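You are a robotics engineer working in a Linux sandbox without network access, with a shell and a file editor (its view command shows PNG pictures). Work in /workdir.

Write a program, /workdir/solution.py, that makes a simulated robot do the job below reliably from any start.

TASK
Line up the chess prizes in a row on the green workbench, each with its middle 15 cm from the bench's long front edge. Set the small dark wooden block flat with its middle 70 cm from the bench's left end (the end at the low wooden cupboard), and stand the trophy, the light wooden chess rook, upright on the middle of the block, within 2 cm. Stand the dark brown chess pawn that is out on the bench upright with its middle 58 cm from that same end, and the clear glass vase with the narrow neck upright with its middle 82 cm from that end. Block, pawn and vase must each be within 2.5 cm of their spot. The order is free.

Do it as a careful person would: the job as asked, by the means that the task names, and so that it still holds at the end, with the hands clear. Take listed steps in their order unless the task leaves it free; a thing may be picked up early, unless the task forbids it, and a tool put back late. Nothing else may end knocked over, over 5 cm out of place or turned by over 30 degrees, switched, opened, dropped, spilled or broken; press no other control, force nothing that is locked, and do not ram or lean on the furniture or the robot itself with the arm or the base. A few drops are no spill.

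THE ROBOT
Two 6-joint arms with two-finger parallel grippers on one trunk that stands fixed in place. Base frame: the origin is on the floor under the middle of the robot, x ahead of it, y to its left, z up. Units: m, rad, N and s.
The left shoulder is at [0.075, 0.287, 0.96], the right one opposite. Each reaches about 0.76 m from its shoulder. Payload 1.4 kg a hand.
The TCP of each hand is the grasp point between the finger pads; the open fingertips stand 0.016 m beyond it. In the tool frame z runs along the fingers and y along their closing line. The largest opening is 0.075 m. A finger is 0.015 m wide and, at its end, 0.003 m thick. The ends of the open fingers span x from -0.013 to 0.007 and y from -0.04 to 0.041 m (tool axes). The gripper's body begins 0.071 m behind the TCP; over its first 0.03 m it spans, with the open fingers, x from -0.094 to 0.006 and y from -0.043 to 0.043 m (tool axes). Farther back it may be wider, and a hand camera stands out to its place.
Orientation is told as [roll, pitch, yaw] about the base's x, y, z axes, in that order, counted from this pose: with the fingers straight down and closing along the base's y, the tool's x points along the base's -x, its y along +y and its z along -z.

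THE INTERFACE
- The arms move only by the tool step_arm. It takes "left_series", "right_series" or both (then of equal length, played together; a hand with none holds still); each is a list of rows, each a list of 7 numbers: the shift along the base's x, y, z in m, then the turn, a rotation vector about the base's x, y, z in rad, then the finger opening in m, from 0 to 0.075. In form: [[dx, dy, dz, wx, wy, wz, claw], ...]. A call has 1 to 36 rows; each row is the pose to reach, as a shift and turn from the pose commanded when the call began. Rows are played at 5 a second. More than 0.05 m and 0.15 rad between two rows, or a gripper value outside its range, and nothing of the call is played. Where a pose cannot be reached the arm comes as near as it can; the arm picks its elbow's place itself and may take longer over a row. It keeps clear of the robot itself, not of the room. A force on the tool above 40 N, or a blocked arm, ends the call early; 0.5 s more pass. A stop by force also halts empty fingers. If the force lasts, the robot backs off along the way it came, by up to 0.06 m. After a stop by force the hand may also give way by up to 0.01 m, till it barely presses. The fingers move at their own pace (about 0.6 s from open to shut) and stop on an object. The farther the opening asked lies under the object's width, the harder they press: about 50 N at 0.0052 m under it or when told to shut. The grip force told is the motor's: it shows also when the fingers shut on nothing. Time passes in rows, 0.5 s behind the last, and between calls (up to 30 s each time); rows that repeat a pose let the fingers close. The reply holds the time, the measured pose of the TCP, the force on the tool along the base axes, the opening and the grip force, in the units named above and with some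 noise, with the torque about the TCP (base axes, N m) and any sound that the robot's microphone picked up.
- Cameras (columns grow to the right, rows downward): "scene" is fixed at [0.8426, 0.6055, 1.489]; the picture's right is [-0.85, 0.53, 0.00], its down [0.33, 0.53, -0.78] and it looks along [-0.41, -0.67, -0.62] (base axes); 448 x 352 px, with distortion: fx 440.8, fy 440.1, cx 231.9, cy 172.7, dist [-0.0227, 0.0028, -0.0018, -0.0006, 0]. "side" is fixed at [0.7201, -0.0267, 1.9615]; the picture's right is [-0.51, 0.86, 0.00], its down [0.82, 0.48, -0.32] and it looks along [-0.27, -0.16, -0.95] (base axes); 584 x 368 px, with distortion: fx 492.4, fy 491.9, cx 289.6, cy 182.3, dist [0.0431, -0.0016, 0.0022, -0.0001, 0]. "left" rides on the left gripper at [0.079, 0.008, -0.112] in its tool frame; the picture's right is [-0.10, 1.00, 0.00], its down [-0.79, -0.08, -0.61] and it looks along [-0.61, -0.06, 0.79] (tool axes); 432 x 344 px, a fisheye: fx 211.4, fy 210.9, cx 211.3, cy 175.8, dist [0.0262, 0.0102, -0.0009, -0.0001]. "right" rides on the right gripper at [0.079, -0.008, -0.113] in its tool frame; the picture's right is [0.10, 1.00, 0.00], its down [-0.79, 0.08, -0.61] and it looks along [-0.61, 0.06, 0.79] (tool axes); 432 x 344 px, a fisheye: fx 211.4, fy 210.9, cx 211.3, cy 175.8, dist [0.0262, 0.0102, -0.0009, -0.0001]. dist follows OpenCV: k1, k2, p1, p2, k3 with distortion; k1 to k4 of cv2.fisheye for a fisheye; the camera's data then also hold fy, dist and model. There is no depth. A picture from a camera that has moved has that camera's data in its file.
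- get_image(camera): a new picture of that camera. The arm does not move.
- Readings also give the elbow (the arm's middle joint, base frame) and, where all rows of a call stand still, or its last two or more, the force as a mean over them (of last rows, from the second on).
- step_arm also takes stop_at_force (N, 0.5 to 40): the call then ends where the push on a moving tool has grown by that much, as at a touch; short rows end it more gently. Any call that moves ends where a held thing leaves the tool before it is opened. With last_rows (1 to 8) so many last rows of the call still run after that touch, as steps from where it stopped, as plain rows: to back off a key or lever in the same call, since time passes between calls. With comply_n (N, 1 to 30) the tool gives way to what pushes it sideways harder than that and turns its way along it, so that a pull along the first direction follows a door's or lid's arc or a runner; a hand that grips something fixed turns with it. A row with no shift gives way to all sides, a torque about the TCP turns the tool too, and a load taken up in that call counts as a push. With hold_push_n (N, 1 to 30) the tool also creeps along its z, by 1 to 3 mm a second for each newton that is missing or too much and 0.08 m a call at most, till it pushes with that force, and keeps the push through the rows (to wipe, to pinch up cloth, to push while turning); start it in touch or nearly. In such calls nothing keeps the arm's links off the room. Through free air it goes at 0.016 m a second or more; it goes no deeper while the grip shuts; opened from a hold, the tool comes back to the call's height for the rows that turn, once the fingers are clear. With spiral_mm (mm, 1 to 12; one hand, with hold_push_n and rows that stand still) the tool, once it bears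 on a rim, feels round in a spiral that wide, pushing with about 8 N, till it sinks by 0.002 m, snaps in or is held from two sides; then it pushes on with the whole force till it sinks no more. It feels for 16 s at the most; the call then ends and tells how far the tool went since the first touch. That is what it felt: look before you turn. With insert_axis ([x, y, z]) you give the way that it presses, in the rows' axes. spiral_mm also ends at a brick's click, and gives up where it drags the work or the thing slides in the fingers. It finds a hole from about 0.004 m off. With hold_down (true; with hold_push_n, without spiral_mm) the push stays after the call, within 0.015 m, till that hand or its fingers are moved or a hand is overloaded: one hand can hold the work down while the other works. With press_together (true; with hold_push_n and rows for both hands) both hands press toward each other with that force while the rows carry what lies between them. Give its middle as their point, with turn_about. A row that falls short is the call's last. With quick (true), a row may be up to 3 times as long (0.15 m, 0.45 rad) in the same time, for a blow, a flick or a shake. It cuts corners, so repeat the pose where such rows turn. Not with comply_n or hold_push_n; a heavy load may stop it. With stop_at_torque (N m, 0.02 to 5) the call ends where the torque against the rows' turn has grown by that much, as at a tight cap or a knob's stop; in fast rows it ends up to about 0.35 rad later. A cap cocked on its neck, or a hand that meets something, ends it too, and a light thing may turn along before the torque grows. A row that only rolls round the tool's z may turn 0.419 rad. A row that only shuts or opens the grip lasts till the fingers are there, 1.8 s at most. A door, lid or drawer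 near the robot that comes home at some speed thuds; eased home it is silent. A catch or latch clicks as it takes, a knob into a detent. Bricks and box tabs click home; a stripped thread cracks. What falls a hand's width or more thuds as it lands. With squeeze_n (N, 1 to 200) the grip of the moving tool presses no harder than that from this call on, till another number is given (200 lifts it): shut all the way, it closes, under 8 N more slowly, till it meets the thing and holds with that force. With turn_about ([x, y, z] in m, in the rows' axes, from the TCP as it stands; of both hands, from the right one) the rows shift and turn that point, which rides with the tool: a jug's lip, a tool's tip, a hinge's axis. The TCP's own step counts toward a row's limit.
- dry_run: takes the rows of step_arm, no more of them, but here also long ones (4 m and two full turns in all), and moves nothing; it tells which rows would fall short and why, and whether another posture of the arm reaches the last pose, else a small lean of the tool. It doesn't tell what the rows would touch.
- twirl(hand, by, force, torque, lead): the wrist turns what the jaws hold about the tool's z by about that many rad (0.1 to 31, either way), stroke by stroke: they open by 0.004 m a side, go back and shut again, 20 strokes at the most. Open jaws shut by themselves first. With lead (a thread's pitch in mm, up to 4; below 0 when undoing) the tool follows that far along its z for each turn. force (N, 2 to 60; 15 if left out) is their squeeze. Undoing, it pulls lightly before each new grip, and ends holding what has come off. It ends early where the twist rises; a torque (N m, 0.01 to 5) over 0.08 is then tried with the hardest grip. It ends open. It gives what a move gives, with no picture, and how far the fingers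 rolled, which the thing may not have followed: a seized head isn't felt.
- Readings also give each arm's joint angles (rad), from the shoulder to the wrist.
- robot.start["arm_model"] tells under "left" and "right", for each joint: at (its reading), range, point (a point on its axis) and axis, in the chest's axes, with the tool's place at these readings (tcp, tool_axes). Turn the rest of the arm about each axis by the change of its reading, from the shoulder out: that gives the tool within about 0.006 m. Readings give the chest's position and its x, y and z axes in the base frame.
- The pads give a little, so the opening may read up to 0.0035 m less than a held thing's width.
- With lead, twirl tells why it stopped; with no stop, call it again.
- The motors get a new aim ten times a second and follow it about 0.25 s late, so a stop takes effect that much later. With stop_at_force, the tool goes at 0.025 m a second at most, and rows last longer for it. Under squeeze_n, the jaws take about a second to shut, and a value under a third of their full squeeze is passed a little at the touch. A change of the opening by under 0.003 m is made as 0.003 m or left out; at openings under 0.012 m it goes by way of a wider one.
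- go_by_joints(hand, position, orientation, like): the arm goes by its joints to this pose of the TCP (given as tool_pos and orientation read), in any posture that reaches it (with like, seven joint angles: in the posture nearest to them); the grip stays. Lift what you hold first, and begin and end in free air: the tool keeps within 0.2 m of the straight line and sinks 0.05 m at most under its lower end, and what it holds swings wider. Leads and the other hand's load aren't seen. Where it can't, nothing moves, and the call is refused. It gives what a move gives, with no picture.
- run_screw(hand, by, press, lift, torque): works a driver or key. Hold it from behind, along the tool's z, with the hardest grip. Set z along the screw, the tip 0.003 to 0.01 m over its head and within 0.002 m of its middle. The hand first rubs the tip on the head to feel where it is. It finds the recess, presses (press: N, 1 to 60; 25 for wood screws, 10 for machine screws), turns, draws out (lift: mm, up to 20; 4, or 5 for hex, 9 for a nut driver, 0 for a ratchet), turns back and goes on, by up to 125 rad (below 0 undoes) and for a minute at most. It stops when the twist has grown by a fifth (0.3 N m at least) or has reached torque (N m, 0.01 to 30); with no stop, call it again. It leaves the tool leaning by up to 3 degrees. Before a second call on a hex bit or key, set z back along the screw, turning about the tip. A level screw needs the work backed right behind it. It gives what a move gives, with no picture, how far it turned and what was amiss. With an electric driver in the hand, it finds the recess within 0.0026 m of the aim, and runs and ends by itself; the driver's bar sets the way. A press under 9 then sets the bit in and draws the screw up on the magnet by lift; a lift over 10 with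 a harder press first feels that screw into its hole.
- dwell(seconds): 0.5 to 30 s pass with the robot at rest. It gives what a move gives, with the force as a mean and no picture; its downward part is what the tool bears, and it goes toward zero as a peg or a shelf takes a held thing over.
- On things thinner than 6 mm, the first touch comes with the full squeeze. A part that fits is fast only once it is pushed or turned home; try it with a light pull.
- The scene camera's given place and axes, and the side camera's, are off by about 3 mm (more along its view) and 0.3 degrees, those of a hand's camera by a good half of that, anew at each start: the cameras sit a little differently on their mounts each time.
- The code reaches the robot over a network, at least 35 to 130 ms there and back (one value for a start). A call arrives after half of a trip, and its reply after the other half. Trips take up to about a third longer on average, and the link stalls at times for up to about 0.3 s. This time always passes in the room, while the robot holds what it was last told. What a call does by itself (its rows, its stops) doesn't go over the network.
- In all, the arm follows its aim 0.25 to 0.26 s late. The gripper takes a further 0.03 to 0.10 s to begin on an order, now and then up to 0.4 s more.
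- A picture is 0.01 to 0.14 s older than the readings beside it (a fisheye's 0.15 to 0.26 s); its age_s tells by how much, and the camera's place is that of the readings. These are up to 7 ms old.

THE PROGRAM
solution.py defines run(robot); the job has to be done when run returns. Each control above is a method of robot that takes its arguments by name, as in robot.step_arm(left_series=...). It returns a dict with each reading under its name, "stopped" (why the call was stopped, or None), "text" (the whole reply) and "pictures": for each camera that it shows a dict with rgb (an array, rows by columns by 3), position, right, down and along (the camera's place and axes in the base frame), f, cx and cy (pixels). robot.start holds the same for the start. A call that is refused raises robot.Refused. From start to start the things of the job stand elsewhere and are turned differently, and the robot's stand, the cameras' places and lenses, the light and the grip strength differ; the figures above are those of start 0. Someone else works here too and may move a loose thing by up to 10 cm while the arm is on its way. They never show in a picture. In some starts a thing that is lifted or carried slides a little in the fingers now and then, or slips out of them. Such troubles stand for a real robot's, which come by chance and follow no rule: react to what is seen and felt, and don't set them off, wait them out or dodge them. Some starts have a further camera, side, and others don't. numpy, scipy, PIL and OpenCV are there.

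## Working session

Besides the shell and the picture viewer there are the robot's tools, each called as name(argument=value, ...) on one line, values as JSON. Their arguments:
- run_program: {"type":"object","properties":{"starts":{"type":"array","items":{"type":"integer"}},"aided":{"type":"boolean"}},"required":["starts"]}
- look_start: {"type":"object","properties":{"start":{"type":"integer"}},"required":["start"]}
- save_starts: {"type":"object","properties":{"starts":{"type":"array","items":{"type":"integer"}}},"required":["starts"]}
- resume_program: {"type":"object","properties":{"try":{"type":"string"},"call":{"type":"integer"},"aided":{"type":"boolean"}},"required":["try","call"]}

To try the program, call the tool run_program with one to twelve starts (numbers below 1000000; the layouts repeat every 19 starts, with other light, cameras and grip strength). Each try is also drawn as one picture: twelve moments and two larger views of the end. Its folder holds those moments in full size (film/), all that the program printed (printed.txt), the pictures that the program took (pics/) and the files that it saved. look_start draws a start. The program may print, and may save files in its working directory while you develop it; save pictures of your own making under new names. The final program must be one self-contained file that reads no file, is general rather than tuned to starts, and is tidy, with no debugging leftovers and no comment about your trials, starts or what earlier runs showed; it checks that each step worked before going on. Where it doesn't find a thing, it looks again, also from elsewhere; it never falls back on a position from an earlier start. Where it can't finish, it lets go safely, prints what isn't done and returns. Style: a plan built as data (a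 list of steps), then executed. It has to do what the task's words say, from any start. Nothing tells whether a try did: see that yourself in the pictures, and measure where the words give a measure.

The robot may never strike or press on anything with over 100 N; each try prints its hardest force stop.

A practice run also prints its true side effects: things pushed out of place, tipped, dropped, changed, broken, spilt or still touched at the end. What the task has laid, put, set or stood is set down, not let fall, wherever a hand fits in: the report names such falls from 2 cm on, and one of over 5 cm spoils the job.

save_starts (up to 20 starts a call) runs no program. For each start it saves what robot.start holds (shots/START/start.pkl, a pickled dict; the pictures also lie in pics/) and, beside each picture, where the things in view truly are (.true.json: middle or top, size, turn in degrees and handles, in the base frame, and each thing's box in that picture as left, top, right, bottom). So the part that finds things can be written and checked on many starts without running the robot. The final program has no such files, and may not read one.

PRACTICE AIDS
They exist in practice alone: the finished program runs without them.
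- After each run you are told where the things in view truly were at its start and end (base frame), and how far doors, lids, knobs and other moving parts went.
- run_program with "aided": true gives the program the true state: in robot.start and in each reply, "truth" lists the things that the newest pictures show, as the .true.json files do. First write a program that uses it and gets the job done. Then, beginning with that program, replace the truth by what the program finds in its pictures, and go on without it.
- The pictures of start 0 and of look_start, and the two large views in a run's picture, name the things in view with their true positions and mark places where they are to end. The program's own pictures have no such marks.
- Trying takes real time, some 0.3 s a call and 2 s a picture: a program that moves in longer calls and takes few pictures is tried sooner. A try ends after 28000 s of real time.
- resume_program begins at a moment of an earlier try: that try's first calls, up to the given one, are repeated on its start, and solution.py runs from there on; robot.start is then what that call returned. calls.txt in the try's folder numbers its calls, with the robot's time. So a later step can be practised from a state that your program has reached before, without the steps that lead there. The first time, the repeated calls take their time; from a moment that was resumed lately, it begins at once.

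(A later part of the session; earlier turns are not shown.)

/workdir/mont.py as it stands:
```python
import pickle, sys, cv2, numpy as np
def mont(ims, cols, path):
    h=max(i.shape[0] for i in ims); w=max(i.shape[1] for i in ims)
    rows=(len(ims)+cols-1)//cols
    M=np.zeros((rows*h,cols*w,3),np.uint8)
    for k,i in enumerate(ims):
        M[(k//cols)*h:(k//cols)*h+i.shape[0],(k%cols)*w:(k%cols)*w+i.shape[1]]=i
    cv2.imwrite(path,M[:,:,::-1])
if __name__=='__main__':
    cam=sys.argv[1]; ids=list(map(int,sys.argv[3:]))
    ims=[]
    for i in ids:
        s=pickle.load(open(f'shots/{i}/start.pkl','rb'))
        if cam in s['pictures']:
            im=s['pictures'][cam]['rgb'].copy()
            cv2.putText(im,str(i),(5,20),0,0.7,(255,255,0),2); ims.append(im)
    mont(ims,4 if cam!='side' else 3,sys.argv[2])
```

View /workdir/v/scene_a.png

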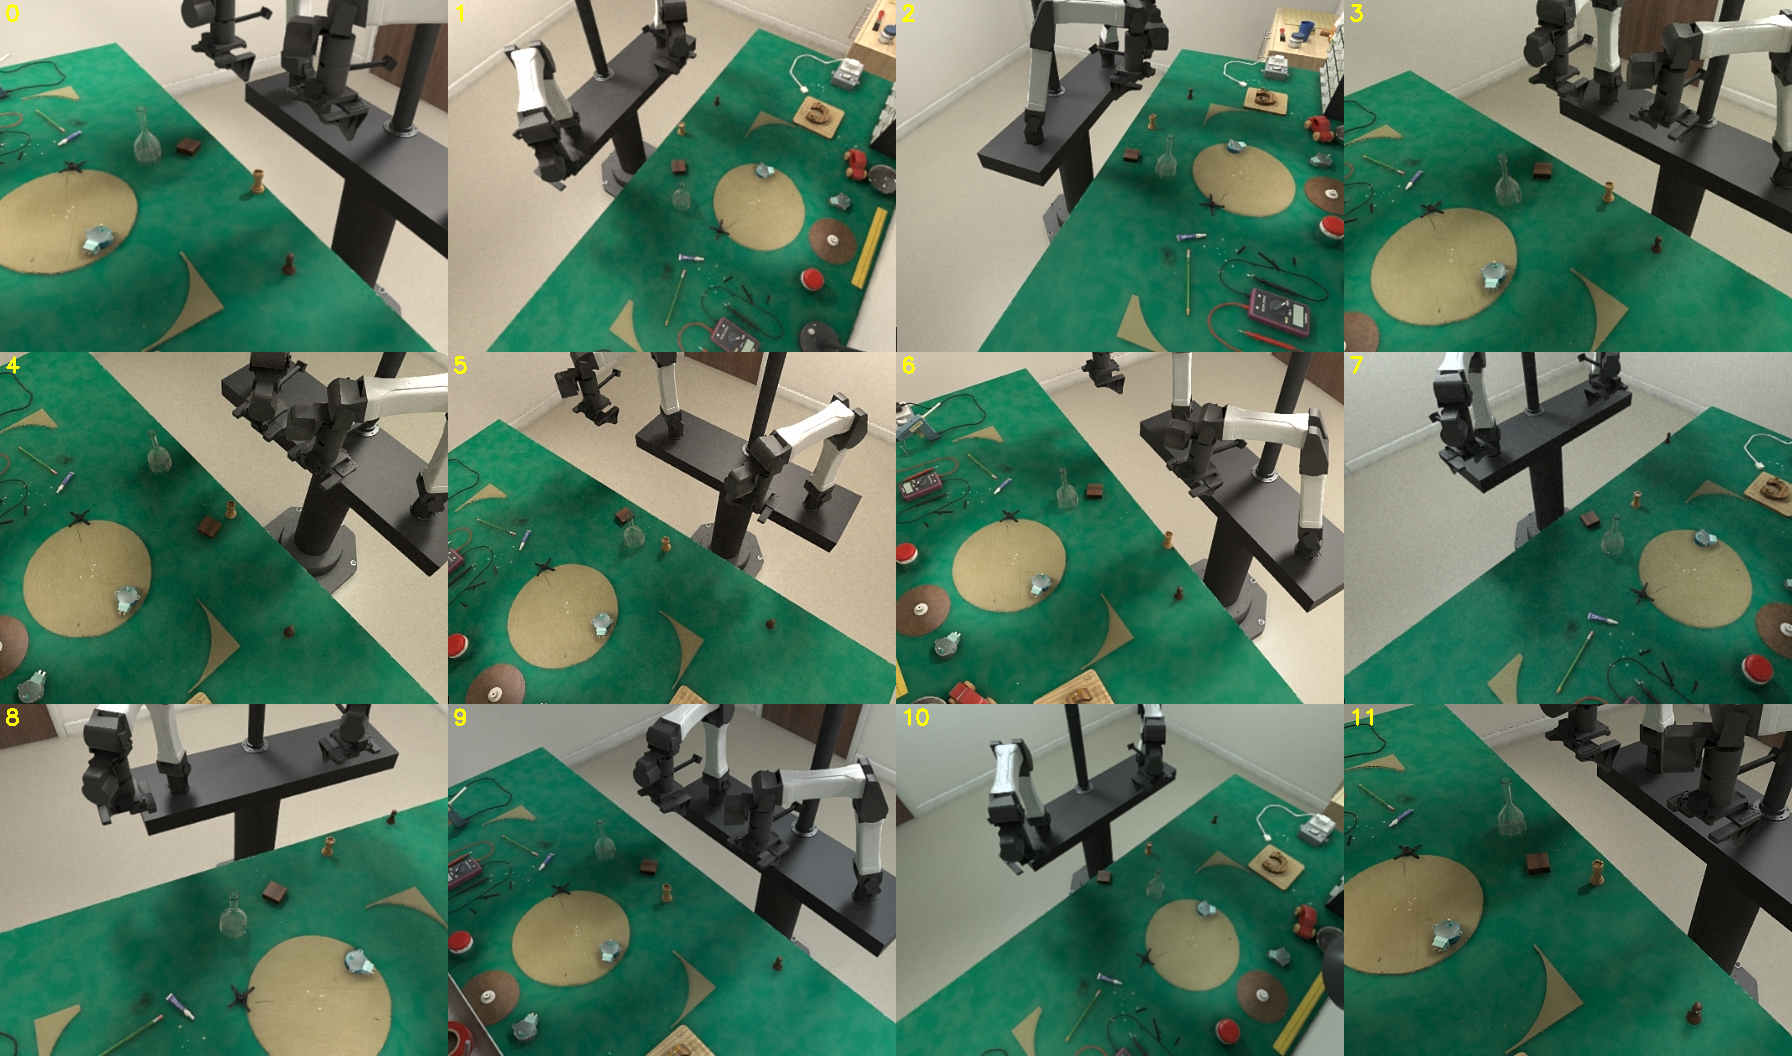

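View /workdir/v/scene_b.png

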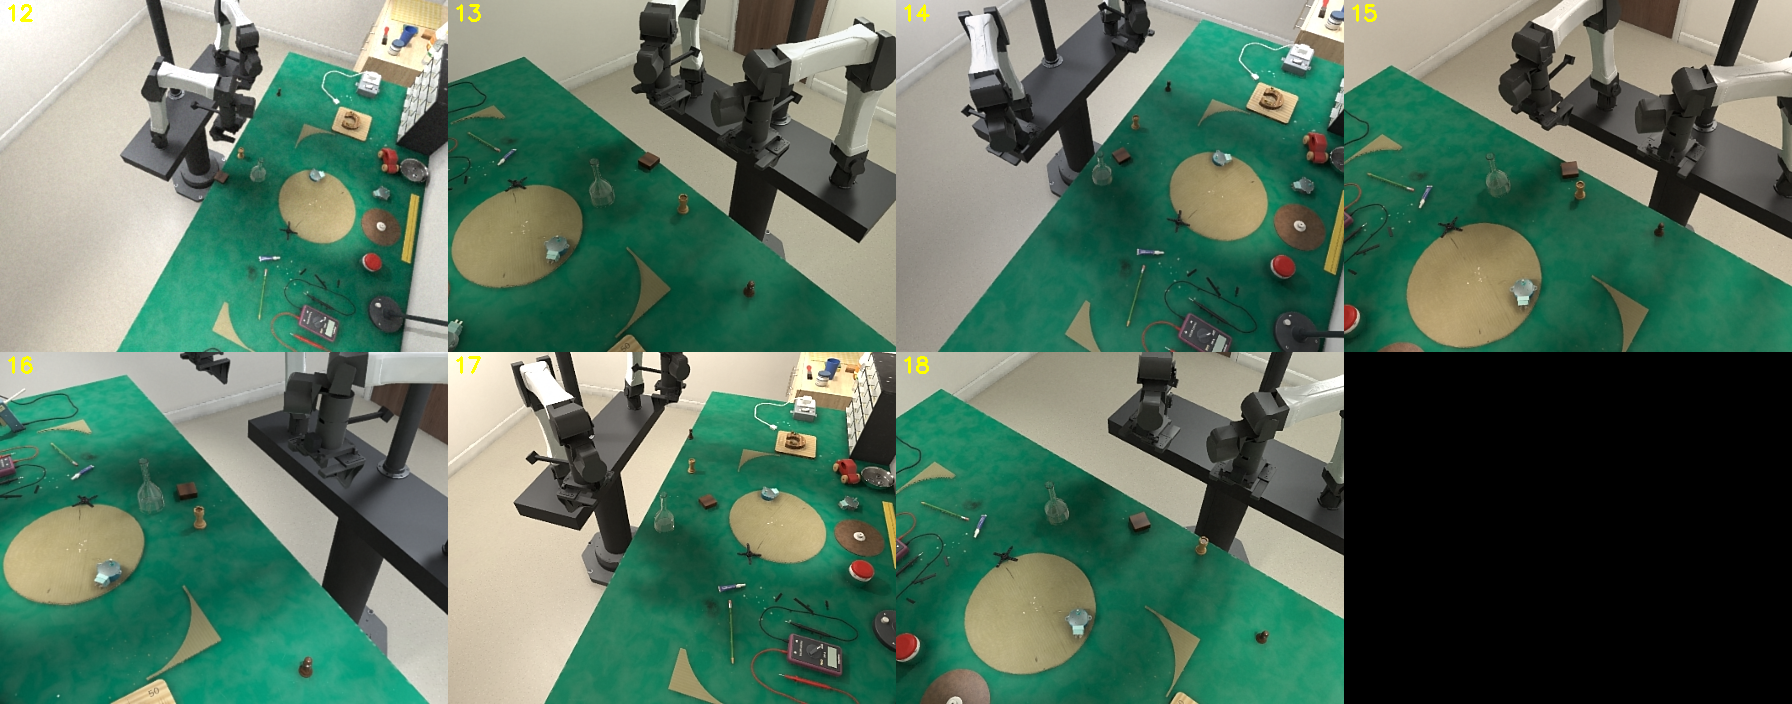

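```bash
cd /workdir; python3 mont.py side v/side_a.png 0 1 2 3 4 5 6 7 8 9 10 11;python3 mont.py left v/left_a.png 0 1 2 3 4 5 6 7 8 9 10 11
```

```text
(no output)
```

View /workdir/v/side_a.png

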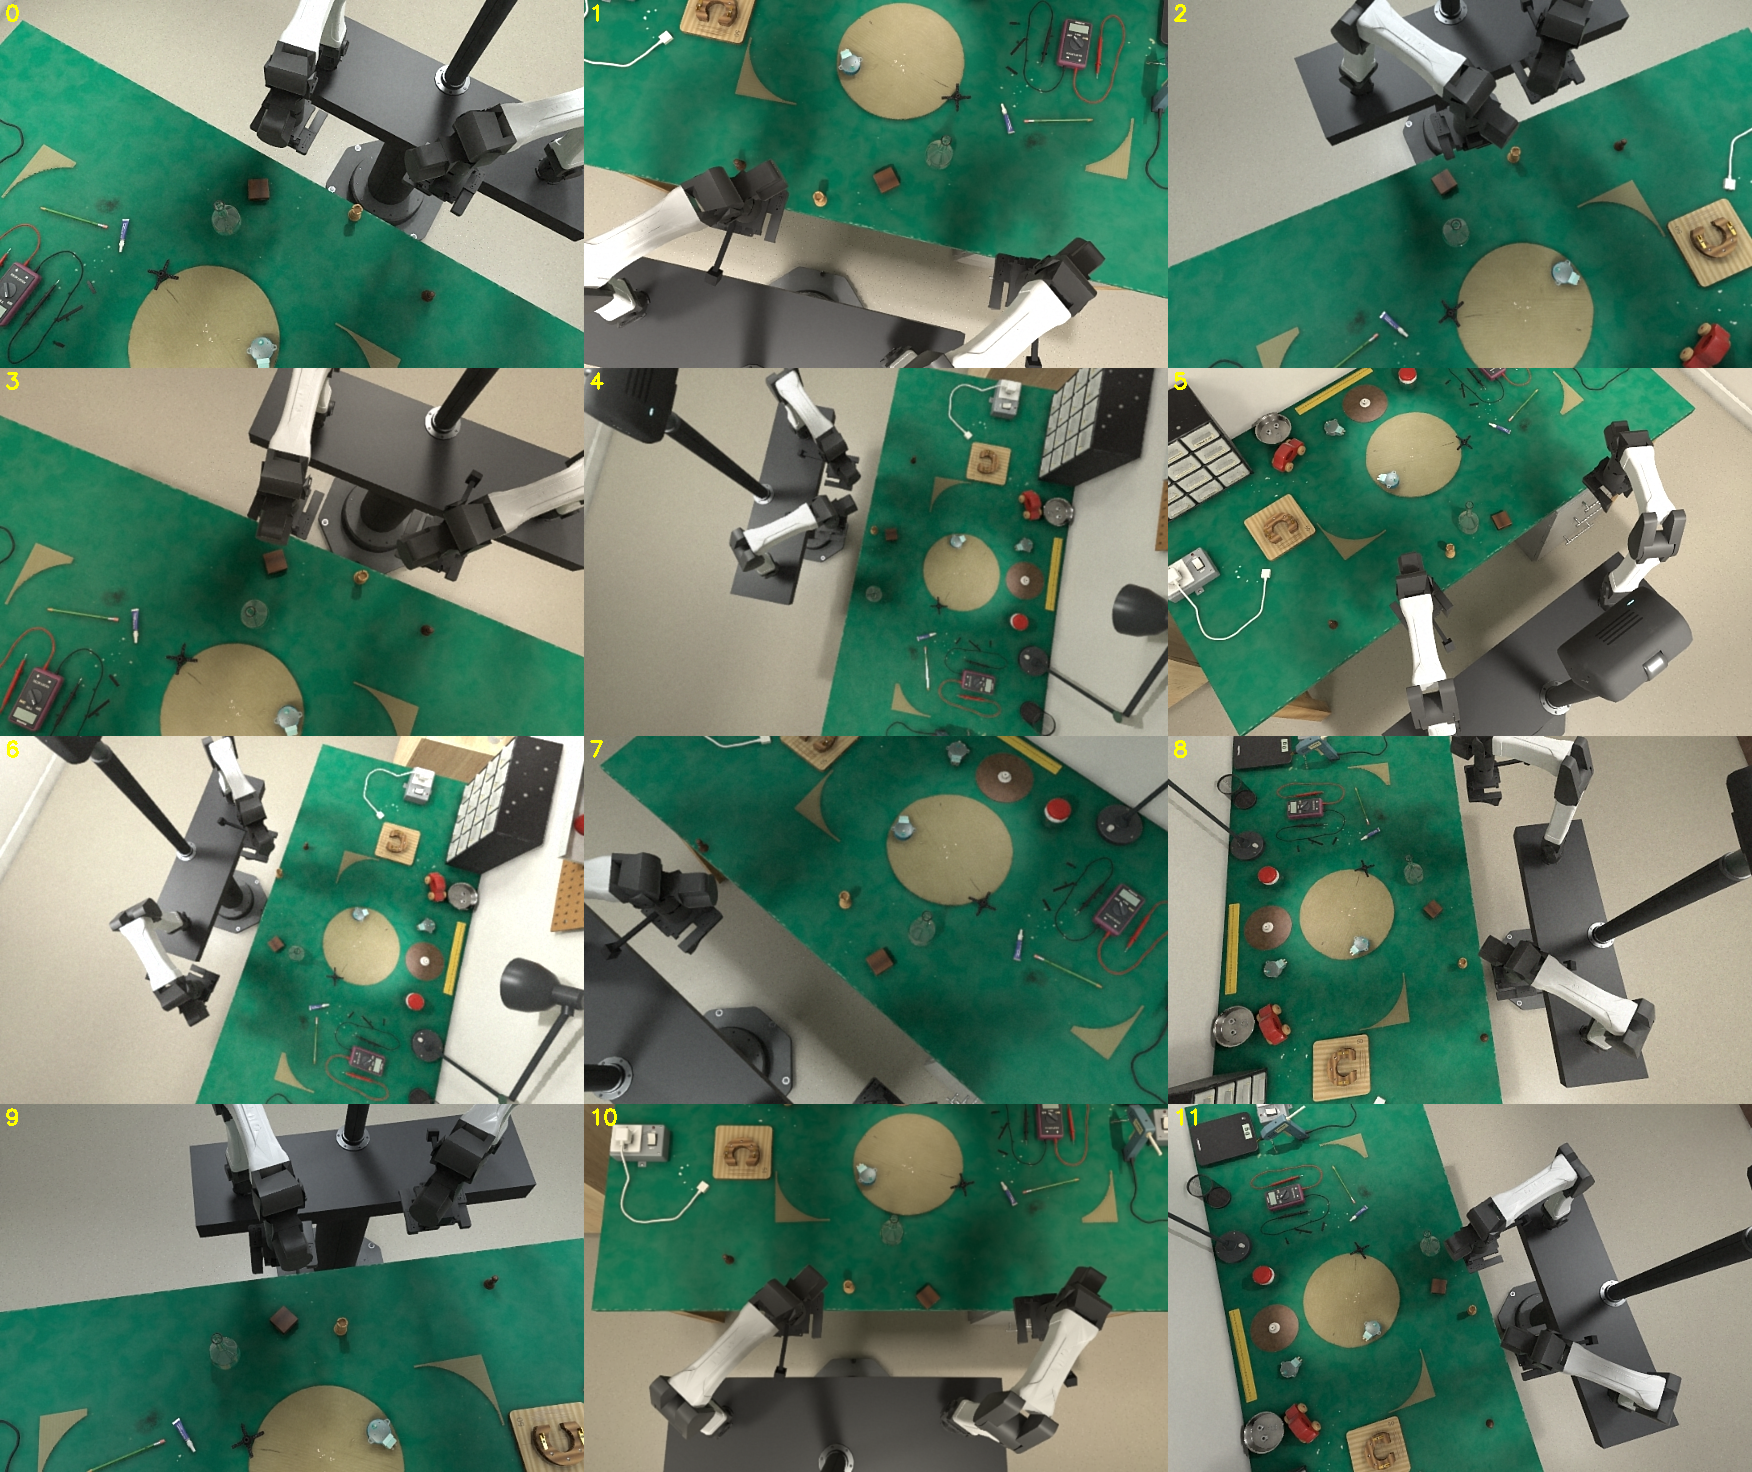

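View /workdir/v/left_a.png

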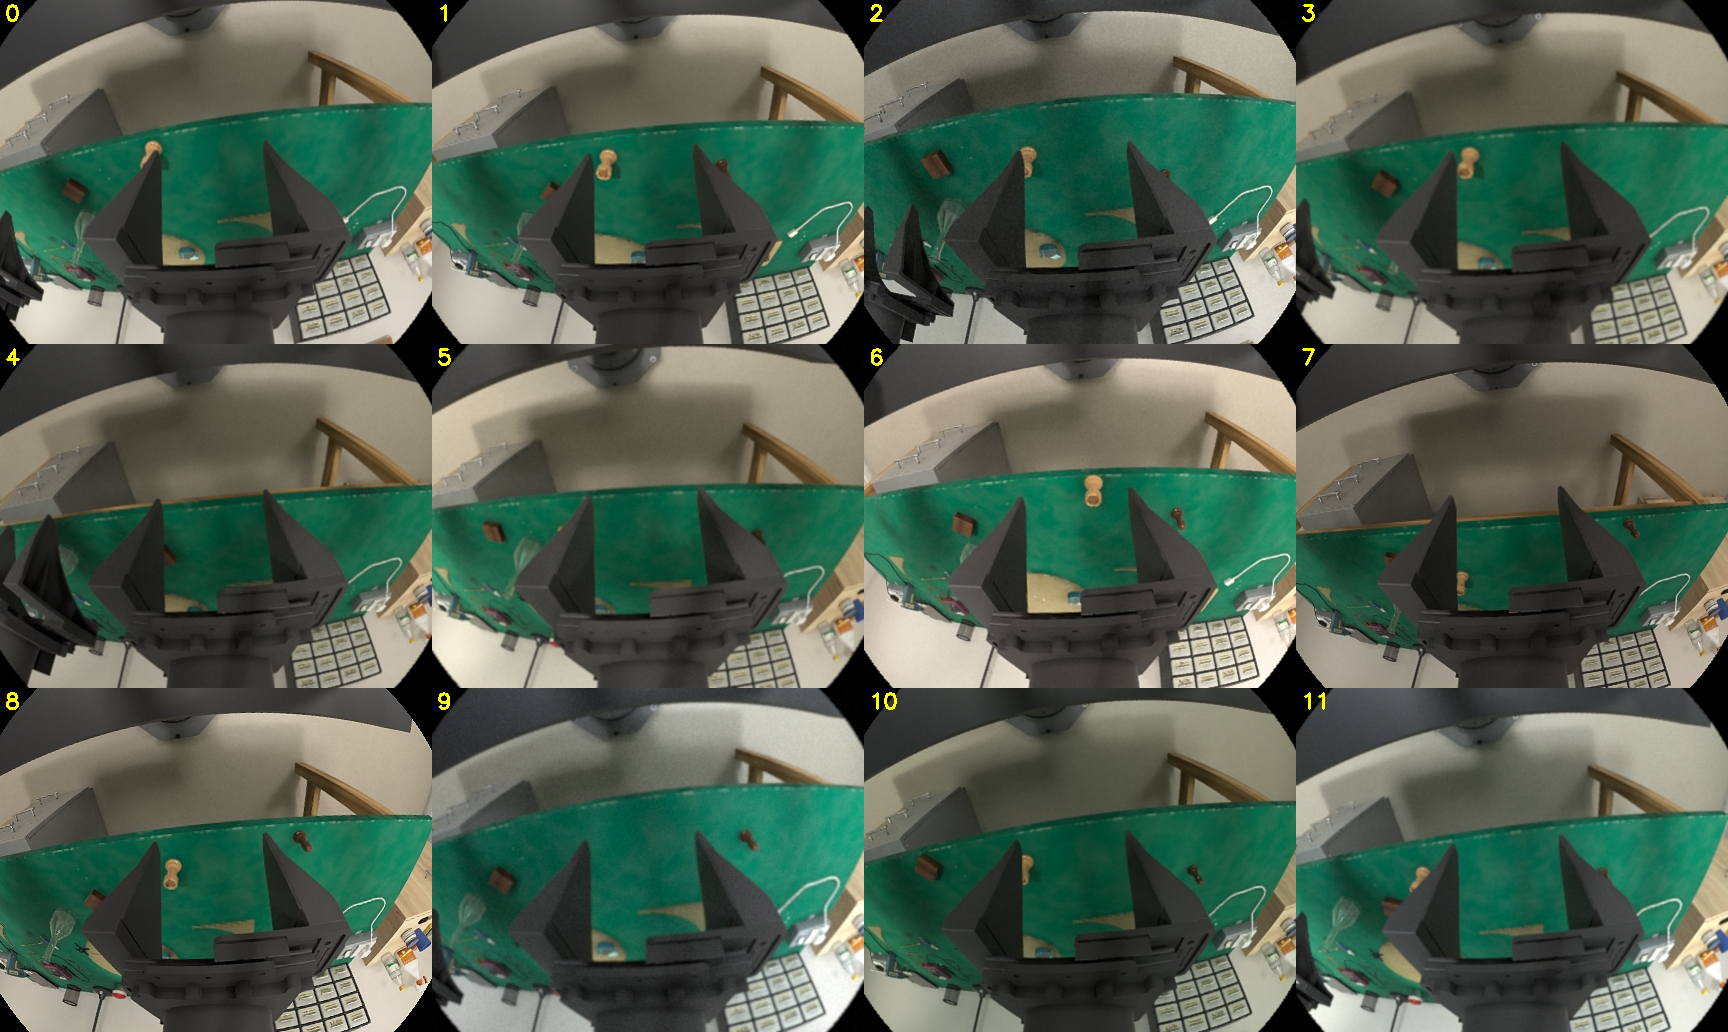

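```bash
cd /workdir; cat > geo.py <<'E'
import pickle, json, glob, os
import numpy as np, cv2
from scipy.spatial.transform import Rotation as Rot
class Cam:
    def __init__(s,p):
        s.rgb=p.get('rgb'); s.pos=np.array(p['position'],float)
        R=np.array([p['right'],p['down'],p['along']],float).T
        U,_,V=np.linalg.svd(R); s.R=U@V
        s.f=np.array([p['f'],p.get('fy',p['f'])]); s.c=np.array([p['cx'],p['cy']])
        s.k=np.array(p.get('dist',np.zeros(5)),float); s.fish=p.get('model')=='fisheye'
    def proj(s,P):
        q=(np.asarray(P,float)-s.pos)@s.R
        k=s.k
        if s.fish:
            r=np.hypot(q[...,0],q[...,1])+1e-12; t=np.arctan2(r,q[...,2]); t2=t*t
            d=t*(1+t2*(k[0]+t2*(k[1]+t2*(k[2]+t2*k[3]))))
            return q[...,:2]*(d/r)[...,None]*s.f+s.c
        z=np.maximum(q[...,2],1e-6)
        x=q[...,0]/z;y=q[...,1]/z; r2=x*x+y*y
        g=1+r2*(k[0]+r2*(k[1]+r2*k[4]))
        return np.stack([x*g+2*k[2]*x*y+k[3]*(r2+2*x*x), y*g+k[2]*(r2+2*y*y)+2*k[3]*x*y],-1)*s.f+s.c
    def rays_cam(s,uv):
        m=(np.asarray(uv,float)-s.c)/s.f; k=s.k
        if s.fish:
            d=np.hypot(m[...,0],m[...,1])+1e-12; t=d.copy()
            for _ in range(8):
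                t2=t*t; t=d/(1+t2*(k[0]+t2*(k[1]+t2*(k[2]+t2*k[3]))))
            return np.concatenate([m*(np.sin(t)/d)[...,None],np.cos(t)[...,None]],-1)
        x=m[...,0].copy();y=m[...,1].copy()
        for _ in range(8):
            r2=x*x+y*y; g=1+r2*(k[0]+r2*(k[1]+r2*k[4]))
            x,y=(m[...,0]-2*k[2]*x*y-k[3]*(r2+2*x*x))/g,(m[...,1]-k[2]*(r2+2*y*y)-2*k[3]*x*y)/g
        v=np.stack([x,y,np.ones_like(x)],-1); return v/np.linalg.norm(v,axis=-1,keepdims=True)
    def rays(s,uv): return s.rays_cam(uv)@s.R.T
    def plane(s,uv,z):
        d=s.rays(uv); return s.pos+d*((z-s.pos[2])/d[...,2])[...,None]
    def ortho(s,x0,x1,y0,y1,res,z=0.8,img=None):
        X,Y=np.meshgrid(np.arange(x1,x0,-res),np.arange(y1,y0,-res),indexing='ij')
        uv=s.proj(np.stack([X,Y,np.full_like(X,z)],-1)).astype(np.float32)
        return cv2.remap(s.rgb if img is None else img,uv[...,0],uv[...,1],cv2.INTER_LINEAR)
def start(i): return pickle.load(open(f'/workdir/shots/{i}/start.pkl','rb'))
def truth(i):
    th={}
    for f in glob.glob(f'/workdir/shots/{i}/pics/*.true.json'):
        for t in json.load(open(f))['things']: th[t['name']]=t
    return th
E
python3 -c "
from geo import *
from mont import mont
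ims=[]
for i in (0,12):
  s=start(i)
  for c in ('scene','side','left'):
    cam=Cam(s['pictures'][c]); o=cam.ortho(0.3,0.95,-0.6,0.8,0.0025)
    g=o[...,1].astype(np.float32); g=cv2.GaussianBlur(g,(0,0),1.2); hp=(g-cv2.GaussianBlur(g,(0,0),10))/(cv2.GaussianBlur(g,(0,0),10)+5)
    ims.append(o); ims.append(np.repeat(np.clip(128+hp*1200,0,255).astype(np.uint8)[...,None],3,2))
mont(ims,2,'v/o.png')
"
```

```text
(no output)
```

View /workdir/v/o.png

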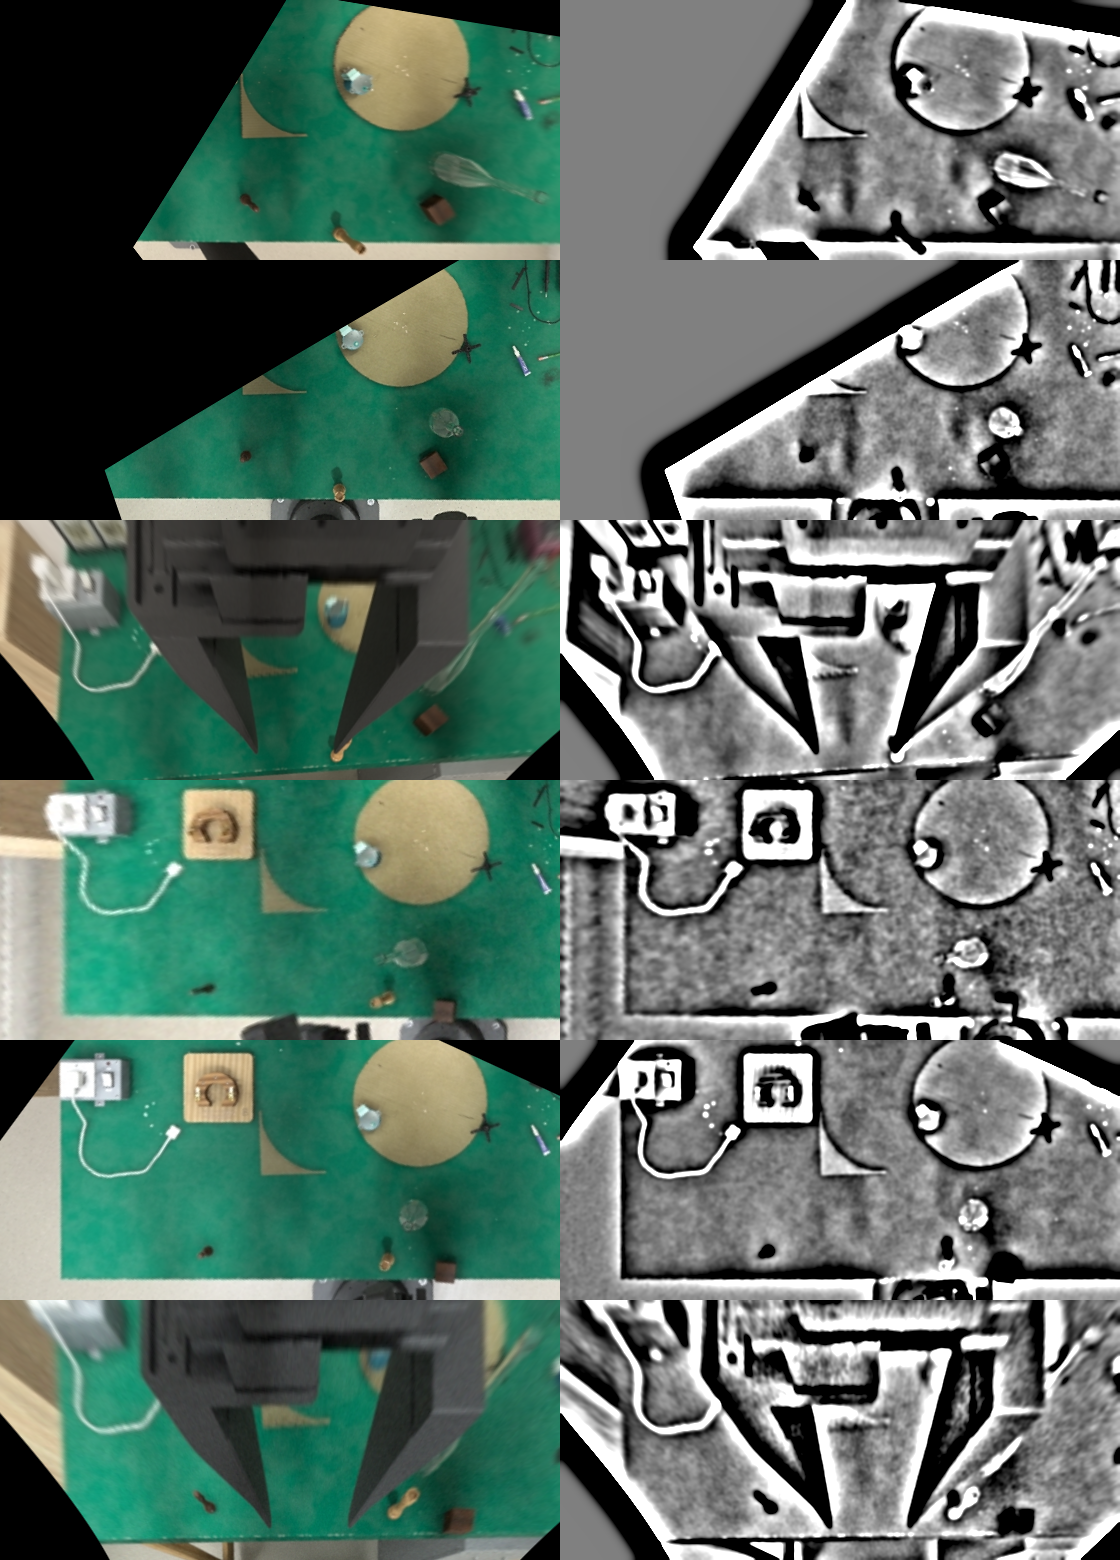

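```bash
cd /workdir; cat > kin.py <<'E'
import numpy as np
from scipy.spatial.transform import Rotation as Rot
R0=np.diag([-1.,1,-1])
def rotv(v):
    v=np.asarray(v,float); t=np.linalg.norm(v)
    if t<1e-12: return np.eye(3)
    k=v/t; K=np.array([[0,-k[2],k[1]],[k[2],0,-k[0]],[-k[1],k[0],0]])
    return np.eye(3)+np.sin(t)*K+(1-np.cos(t))*K@K
def logr(R): return Rot.from_matrix(R).as_rotvec()
def ori2R(o): return Rot.from_euler('xyz',o).as_matrix()@R0
def toolR(yaw,lean): return rotv([0,0,yaw])@rotv([0,-lean,0])@R0
class Kin:
    def __init__(s,start,side):
        m=start['arm_model'][side]; C=np.array(start['chest axes']).T; c=np.array(start['chest position'])
        s.idx=[i for i,r in enumerate(m['range']) if r[1]>r[0]]
        s.at=np.array(m['at'])[s.idx]; s.rng=np.array(m['range'])[s.idx]
        s.pt=np.array(m['point'])[s.idx]@C.T+c; s.ax=np.array(m['axis'])[s.idx]@C.T
        s.ax/=np.linalg.norm(s.ax,axis=1,keepdims=True)
        s.tcp=C@m['tcp']+c; U,_,V=np.linalg.svd(C@np.array(m['tool_axes']).T); s.R=U@V
    def fk(s,q,full=False):
        R=np.eye(3);t=np.zeros(3);P=[];A=[]
        for i in range(6):
            P.append(R@s.pt[i]+t);A.append(R@s.ax[i])
            Q=rotv(s.ax[i]*(q[i]-s.at[i])); t=t+R@(s.pt[i]-Q@s.pt[i]); R=R@Q
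        if full: return R@s.tcp+t,R@s.R,np.array(P),np.array(A)
        return R@s.tcp+t,R@s.R
    def ik(s,p,R,q=None):
        q=(s.at if q is None else q).copy()
        for _ in range(80):
            pp,RR,P,A=s.fk(q,True); e=np.r_[p-pp,0.3*logr(R@RR.T)]
            if np.linalg.norm(e)<1e-4: break
            J=np.r_[np.cross(A,pp-P).T,0.3*A.T]
            d=J.T@np.linalg.solve(J@J.T+1e-4*np.eye(6),e); d*=min(1,0.4/np.abs(d).max())
            q=np.clip(q+d,s.rng[:,0],s.rng[:,1])
        return q,np.linalg.norm(e)
E
python3 -c "
from geo import *; from kin import *
np.set_printoptions(precision=3,suppress=True,linewidth=200)
s=start(0); k=Kin(s,'right')
s2=start(7); q=np.array(s2['right_joint angles'])[k.idx]; p,R=k.fk(q); print(p,s2['right_tool_pos'],logr(R@ori2R(s2['right_orientation']).T))
print(k.rng)
for z in (0.82,0.84,0.90,0.93):
  for lean in (-30,-15,0,10,20,30,40,50,60):
    ok=[]
    for r in np.arange(0.15,0.8,0.01):
        q,e=k.ik(np.array([0.06+r,-0.3,z]),toolR(0,np.radians(lean)))
        if e<1e-3: ok.append(r)
    print(z,lean,(round(min(ok),2),round(max(ok),2)) if ok else None)
"
```

```text
[ 0.239 -0.489  1.01 ] [0.2389, -0.4884, 1.0102] [ 0.     0.001 -0.   ]
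[[-2.583  3.019]
 [-1.536  2.059]
 [ 0.035  3.054]
 [-1.536  1.536]
 [ 0.035  3.107]
 [-2.059  2.059]]
0.82 -30 (np.float64(0.15), np.float64(0.33))
0.82 -15 (np.float64(0.15), np.float64(0.41))
0.82 0 (np.float64(0.15), np.float64(0.48))
0.82 10 (np.float64(0.15), np.float64(0.52))
0.82 20 (np.float64(0.15), np.float64(0.56))
0.82 30 (np.float64(0.15), np.float64(0.61))
0.82 40 (np.float64(0.19), np.float64(0.65))
0.82 50 (np.float64(0.25), np.float64(0.69))
0.82 60 (np.float64(0.29), np.float64(0.72))
0.84 -30 (np.float64(0.15), np.float64(0.32))
0.84 -15 (np.float64(0.15), np.float64(0.4))
0.84 0 (np.float64(0.15), np.float64(0.47))
0.84 10 (np.float64(0.15), np.float64(0.52))
0.84 20 (np.float64(0.15), np.float64(0.56))
0.84 30 (np.float64(0.15), np.float64(0.6))
0.84 40 (np.float64(0.15), np.float64(0.64))
0.84 50 (np.float64(0.23), np.float64(0.68))
0.84 60 (np.float64(0.29), np.float64(0.72))
0.9 -30 (np.float64(0.15), np.float64(0.26))
0.9 -15 (np.float64(0.15), np.float64(0.36))
0.9 0 (np.float64(0.15), np.float64(0.45))
0.9 10 (np.float64(0.15), np.float64(0.5))
0.9 20 (np.float64(0.15), np.float64(0.54))
0.9 30 (np.float64(0.15), np.float64(0.59))
0.9 40 (np.float64(0.15), np.float64(0.63))
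0.9 50 (np.float64(0.15), np.float64(0.67))
0.9 60 (np.float64(0.18), np.float64(0.71))
0.93 -30 (np.float64(0.15), np.float64(0.22))
0.93 -15 (np.float64(0.15), np.float64(0.33))
0.93 0 (np.float64(0.15), np.float64(0.43))
0.93 10 (np.float64(0.15), np.float64(0.48))
0.93 20 (np.float64(0.15), np.float64(0.53))
0.93 30 (np.float64(0.15), np.float64(0.57))
0.93 40 (np.float64(0.15), np.float64(0.62))
0.93 50 (np.float64(0.15), np.float64(0.66))
0.93 60 (np.float64(0.17), np.float64(0.7))
```

```bash
cd /workdir; cat > probe_head.py <<'E'
import numpy as np, pickle, time
from scipy.spatial.transform import Rotation as Rot
E
cat kin.py >> probe_head.py; cat >> probe_head.py <<'E'
class Rig:
    def __init__(s,robot):
        s.r=robot; s.last=robot.start; s.log=[('start',robot.start)]; s.claw={'left':0.075,'right':0.075}
        s.truth={t['name']:t for t in robot.start.get('truth',[])}
    def note(s,tag,rep):
        s.log.append((tag,rep))
        if 'left_tool_pos' in rep: s.last=rep
        for t in rep.get('truth',[]) or []: s.truth[t['name']]=t
        return rep
    def pose(s,h): return np.array(s.last[h+'_tool_pos']),ori2R(s.last[h+'_orientation'])
    def move(s,h,p,R,claw=None,step=0.025,tag='move',hold=1,**kw):
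        if claw is not None: s.claw[h]=claw
        p0,Rr=s.pose(h); d=np.array(p)-p0; w=logr(R@Rr.T)
        n=int(np.ceil(max(np.linalg.norm(d)/step,np.linalg.norm(w)/0.1,1))); n=min(n,36-hold)
        rows=[list(map(float,np.r_[d*min(1,(i+1)/n),w*min(1,(i+1)/n),s.claw[h]])) for i in range(n+hold)]
        rep=s.note(tag,s.r.step_arm(**{h+'_series':rows},**kw)); p1,R1=s.pose(h)
        print(tag,h,'t',rep['time_s'],'err',np.round((p1-p)*1000,1),np.round(np.degrees(logr(R1@R.T)),1),'F',rep[h+'_contact_force'],'w',rep[h+'_gripper_width'],rep[h+'_grip_force'],rep['stopped'],list(rep.get('pictures',{})))
        return rep
    def shot(s,cam,tag='shot'): return s.note(tag,s.r.get_image(camera=cam))
    def save(s): pickle.dump(s.log,open('log.pkl','wb'))
E
cat probe_head.py > solution.py; cat >> solution.py <<'E'
def run(robot):
    g=Rig(robot)
    try:
        print(type(robot.start.get('truth')))
        rook=np.array(g.truth['chess rook']['centre']); vase=np.array(g.truth['bud vase']['centre']); blk=np.array(g.truth['walnut plinth']['centre']);pawn=np.array(g.truth['chess pawn']['centre'])
        def look(h,p,yaw,lean,tag,cams=()):
            R=toolR(yaw,np.radians(lean)); rep=g.move(h,p,R,tag=tag); g.move(h,p,R,tag=tag)
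            r=g.shot(h,tag)
            for c in cams: g.shot(c,tag)
            return rep,r
        a,b=look('left',[0.35,0.35,1.0],0,10,'l0',['scene','side'])
        print(a['text']); print(list(a)); print(b['text']); print(list(b))
        look('left',[0.40,0.55,1.0],0.5,0,'lend')
        look('left',pawn+[-0.03,0.01,0.10],-0.3,20,'pawn1',['scene','side'])
        look('left',pawn+[-0.02,0.006,0.04],-0.3,20,'pawn2')
        look('left',pawn+[-0.03,0.01,0.10],-0.3,20,'pawn1')
        look('left',[0.3,0.35,1.0],0,10,'l1')
        look('right',rook+[-0.02,-0.02,0.14],0.7,20,'rook1',['scene','side'])
        look('right',rook+[-0.02,-0.02,0.05],0.7,20,'rook2')
        look('right',rook+[-0.02,-0.02,0.14],0.7,20,'rook1')
        look('right',[0.38,-0.30,1.0],0,25,'vase0')
        look('right',[0.42,-0.30,0.95],0,35,'vase1',['scene','side'])
        look('right',[0.48,-0.30,0.94],0,35,'vase2')
        look('right',[0.36,-0.28,0.90],0,30,'blk1')
        look('right',[0.3,-0.3,1.0],0,10,'r1')
    finally: g.save()
E
```

```text
(no output)
```

run_program(starts=[0], aided=true)

```text
start 0: the program ran to its end; ended at 45 s after 50 calls; force stops 0; side effects: none; picture: runs/002_start0/film.png
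truly, at the start (base frame, m): walnut plinth middle [0.441, -0.279, 0.81], turned 34.0 degrees; workbench front strip top [0.475, -0.2, 0.8], turned -90.0 degrees; chess rook middle [0.375, -0.046, 0.828], turned 9.0 degrees; walnut plinth top top [0.441, -0.279, 0.819], turned 22.0 degrees; chess pawn middle [0.459, 0.188, 0.824], turned -120.0 degrees; bud vase middle [0.548, -0.302, 0.875], turned 177.0 degrees; big cardboard offcut middle [0.695, 0.119, 0.802], turned -88.0 degrees
truly, at the end (base frame, m): walnut plinth middle [0.441, -0.279, 0.81], turned 34.0 degrees; workbench front strip top [0.475, -0.2, 0.8], turned -90.0 degrees; chess rook middle [0.375, -0.046, 0.828], turned 9.0 degrees; walnut plinth top top [0.441, -0.279, 0.819], turned 22.0 degrees; chess pawn middle [0.459, 0.188, 0.824], turned -120.0 degrees; bud vase middle [0.548, -0.302, 0.875], turned 177.0 degrees
['stopped', 'text', 'taken', 'truth', 'pictures']
lend left t 6.5 err [-11.3 -55.8   1.2] [ 0.9 -3.6 -8.2] F [-10.4, -5.6, -5.0] w 0.075 0.1 None []
lend left t 7.3 err [-11.  -52.8   0. ] [ 0.9 -3.6 -7.9] F [-5.2, -3.6, -2.3] w 0.075 0.0 None []
pawn1 left t 10.8 err [1.4 1.  4. ] [-0.1 -0.3  0.2] F [0.3, 0.3, 1.8] w 0.075 0.1 None []
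pawn1 left t 11.8 err [-0.1  1.  -0.5] [-0.2 -0.2  0.1] F [0.2, 0.1, 1.8] w 0.075 0.0 None []
pawn2 left t 13.5 err [2.  1.3 0.1] [-0.1  0.3  0.1] F [0.6, -0.1, 1.4] w 0.075 0.0 None []
pawn2 left t 14.5 err [-1.5  0.6 -2.9] [ 0.   0.5 -0. ] F [1.1, 0.2, 1.0] w 0.075 0.0 None []
pawn1 left t 16.1 err [-2.3  0.6 -9. ] [0.4 0.8 0.2] F [-0.2, 1.0, -2.8] w 0.075 0.0 None []
pawn1 left t 17.1 err [-0.6  0.1 -0.2] [0.2 0.1 0.2] F [-0.5, -0.4, -1.4] w 0.075 0.1 None []
l1 left t 19.7 err [ 1.2 -2.9  2.4] [ 0.2 -0.4  0. ] F [0.5, -0.2, -1.7] w 0.075 0.0 None []
l1 left t 20.8 err [0.7 0.7 2.3] [ 0.1 -0.4  0.2] F [3.7, -1.4, 0.8] w 0.075 0.0 None []
rook1 right t 23.3 err [-3.2 -2.6 -0.8] [-0.1  0.3 -0.3] F [-3.1, -2.3, -1.6] w 0.075 0.1 None []
rook1 right t 24.3 err [0.5 0.2 0.4] [ 0.2 -0.  -0.2] F [-3.0, -2.9, -1.6] w 0.075 0.0 None []
rook2 right t 26.2 err [2.6 2.7 5.8] [ 0.3 -0.5  0. ] F [0.2, -0.7, 1.9] w 0.075 0.0 None []
rook2 right t 27.2 err [ 0.1 -0.1 -1.2] [-0.1 -0.2  0.2] F [-0.9, 0.0, 1.9] w 0.075 0.0 None []
rook1 right t 28.9 err [ -0.7  -1.2 -11.6] [-1.   1.1  0.4] F [2.0, 2.0, -2.1] w 0.075 0.0 None []
rook1 right t 29.9 err [0.6 0.2 1. ] [ 0.1 -0.1 -0.1] F [0.2, -0.9, -2.4] w 0.075 0.2 None []
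vase0 right t 32.8 err [2.5 0.4 3.7] [-0.1 -0.6  0.1] F [1.8, 0.4, 0.4] w 0.075 0.0 None []
vase0 right t 33.8 err [0.8 0.8 1.9] [-0.1 -0.3  0.1] F [2.1, 1.0, 0.5] w 0.075 0.1 None []
vase1 right t 35.3 err [-2.2  0.3  6.2] [ 0.3 -0.5  0.1] F [1.1, 0.7, 2.3] w 0.075 0.0 None []
vase1 right t 36.3 err [-1.1  0.6 -2.2] [0.2 0.2 0. ] F [-1.0, 0.2, 0.1] w 0.075 0.1 None []
vase2 right t 38.0 err [-2.9  0.4 -3.1] [0.  0.6 0. ] F [-5.2, 1.2, -1.6] w 0.075 0.1 None []
vase2 right t 39.0 err [ 0.4  0.2 -1.2] [-0.  -0.   0.1] F [-2.9, 0.3, -0.8] w 0.075 0.0 None []
blk1 right t 41.1 err [ 4.7 -3.2 -0.7] [-0.  -0.  -0.2] F [3.1, -0.6, 0.9] w 0.075 0.0 None []
blk1 right t 42.1 err [1.9 0.4 1.7] [-0.1 -0.5  0.1] F [3.9, -1.2, 0.3] w 0.075 0.0 None []
r1 right t 44.0 err [-4.6  0.9 -1.8] [-0.5  0.3 -0.3] F [-2.3, 0.3, -1.5] w 0.075 0.0 None []
r1 right t 45.0 err [-2.1  0.3  0.6] [ 0.1 -0.1  0. ] F [-2.5, 1.3, -2.4] w 0.075 0.0 None []
```

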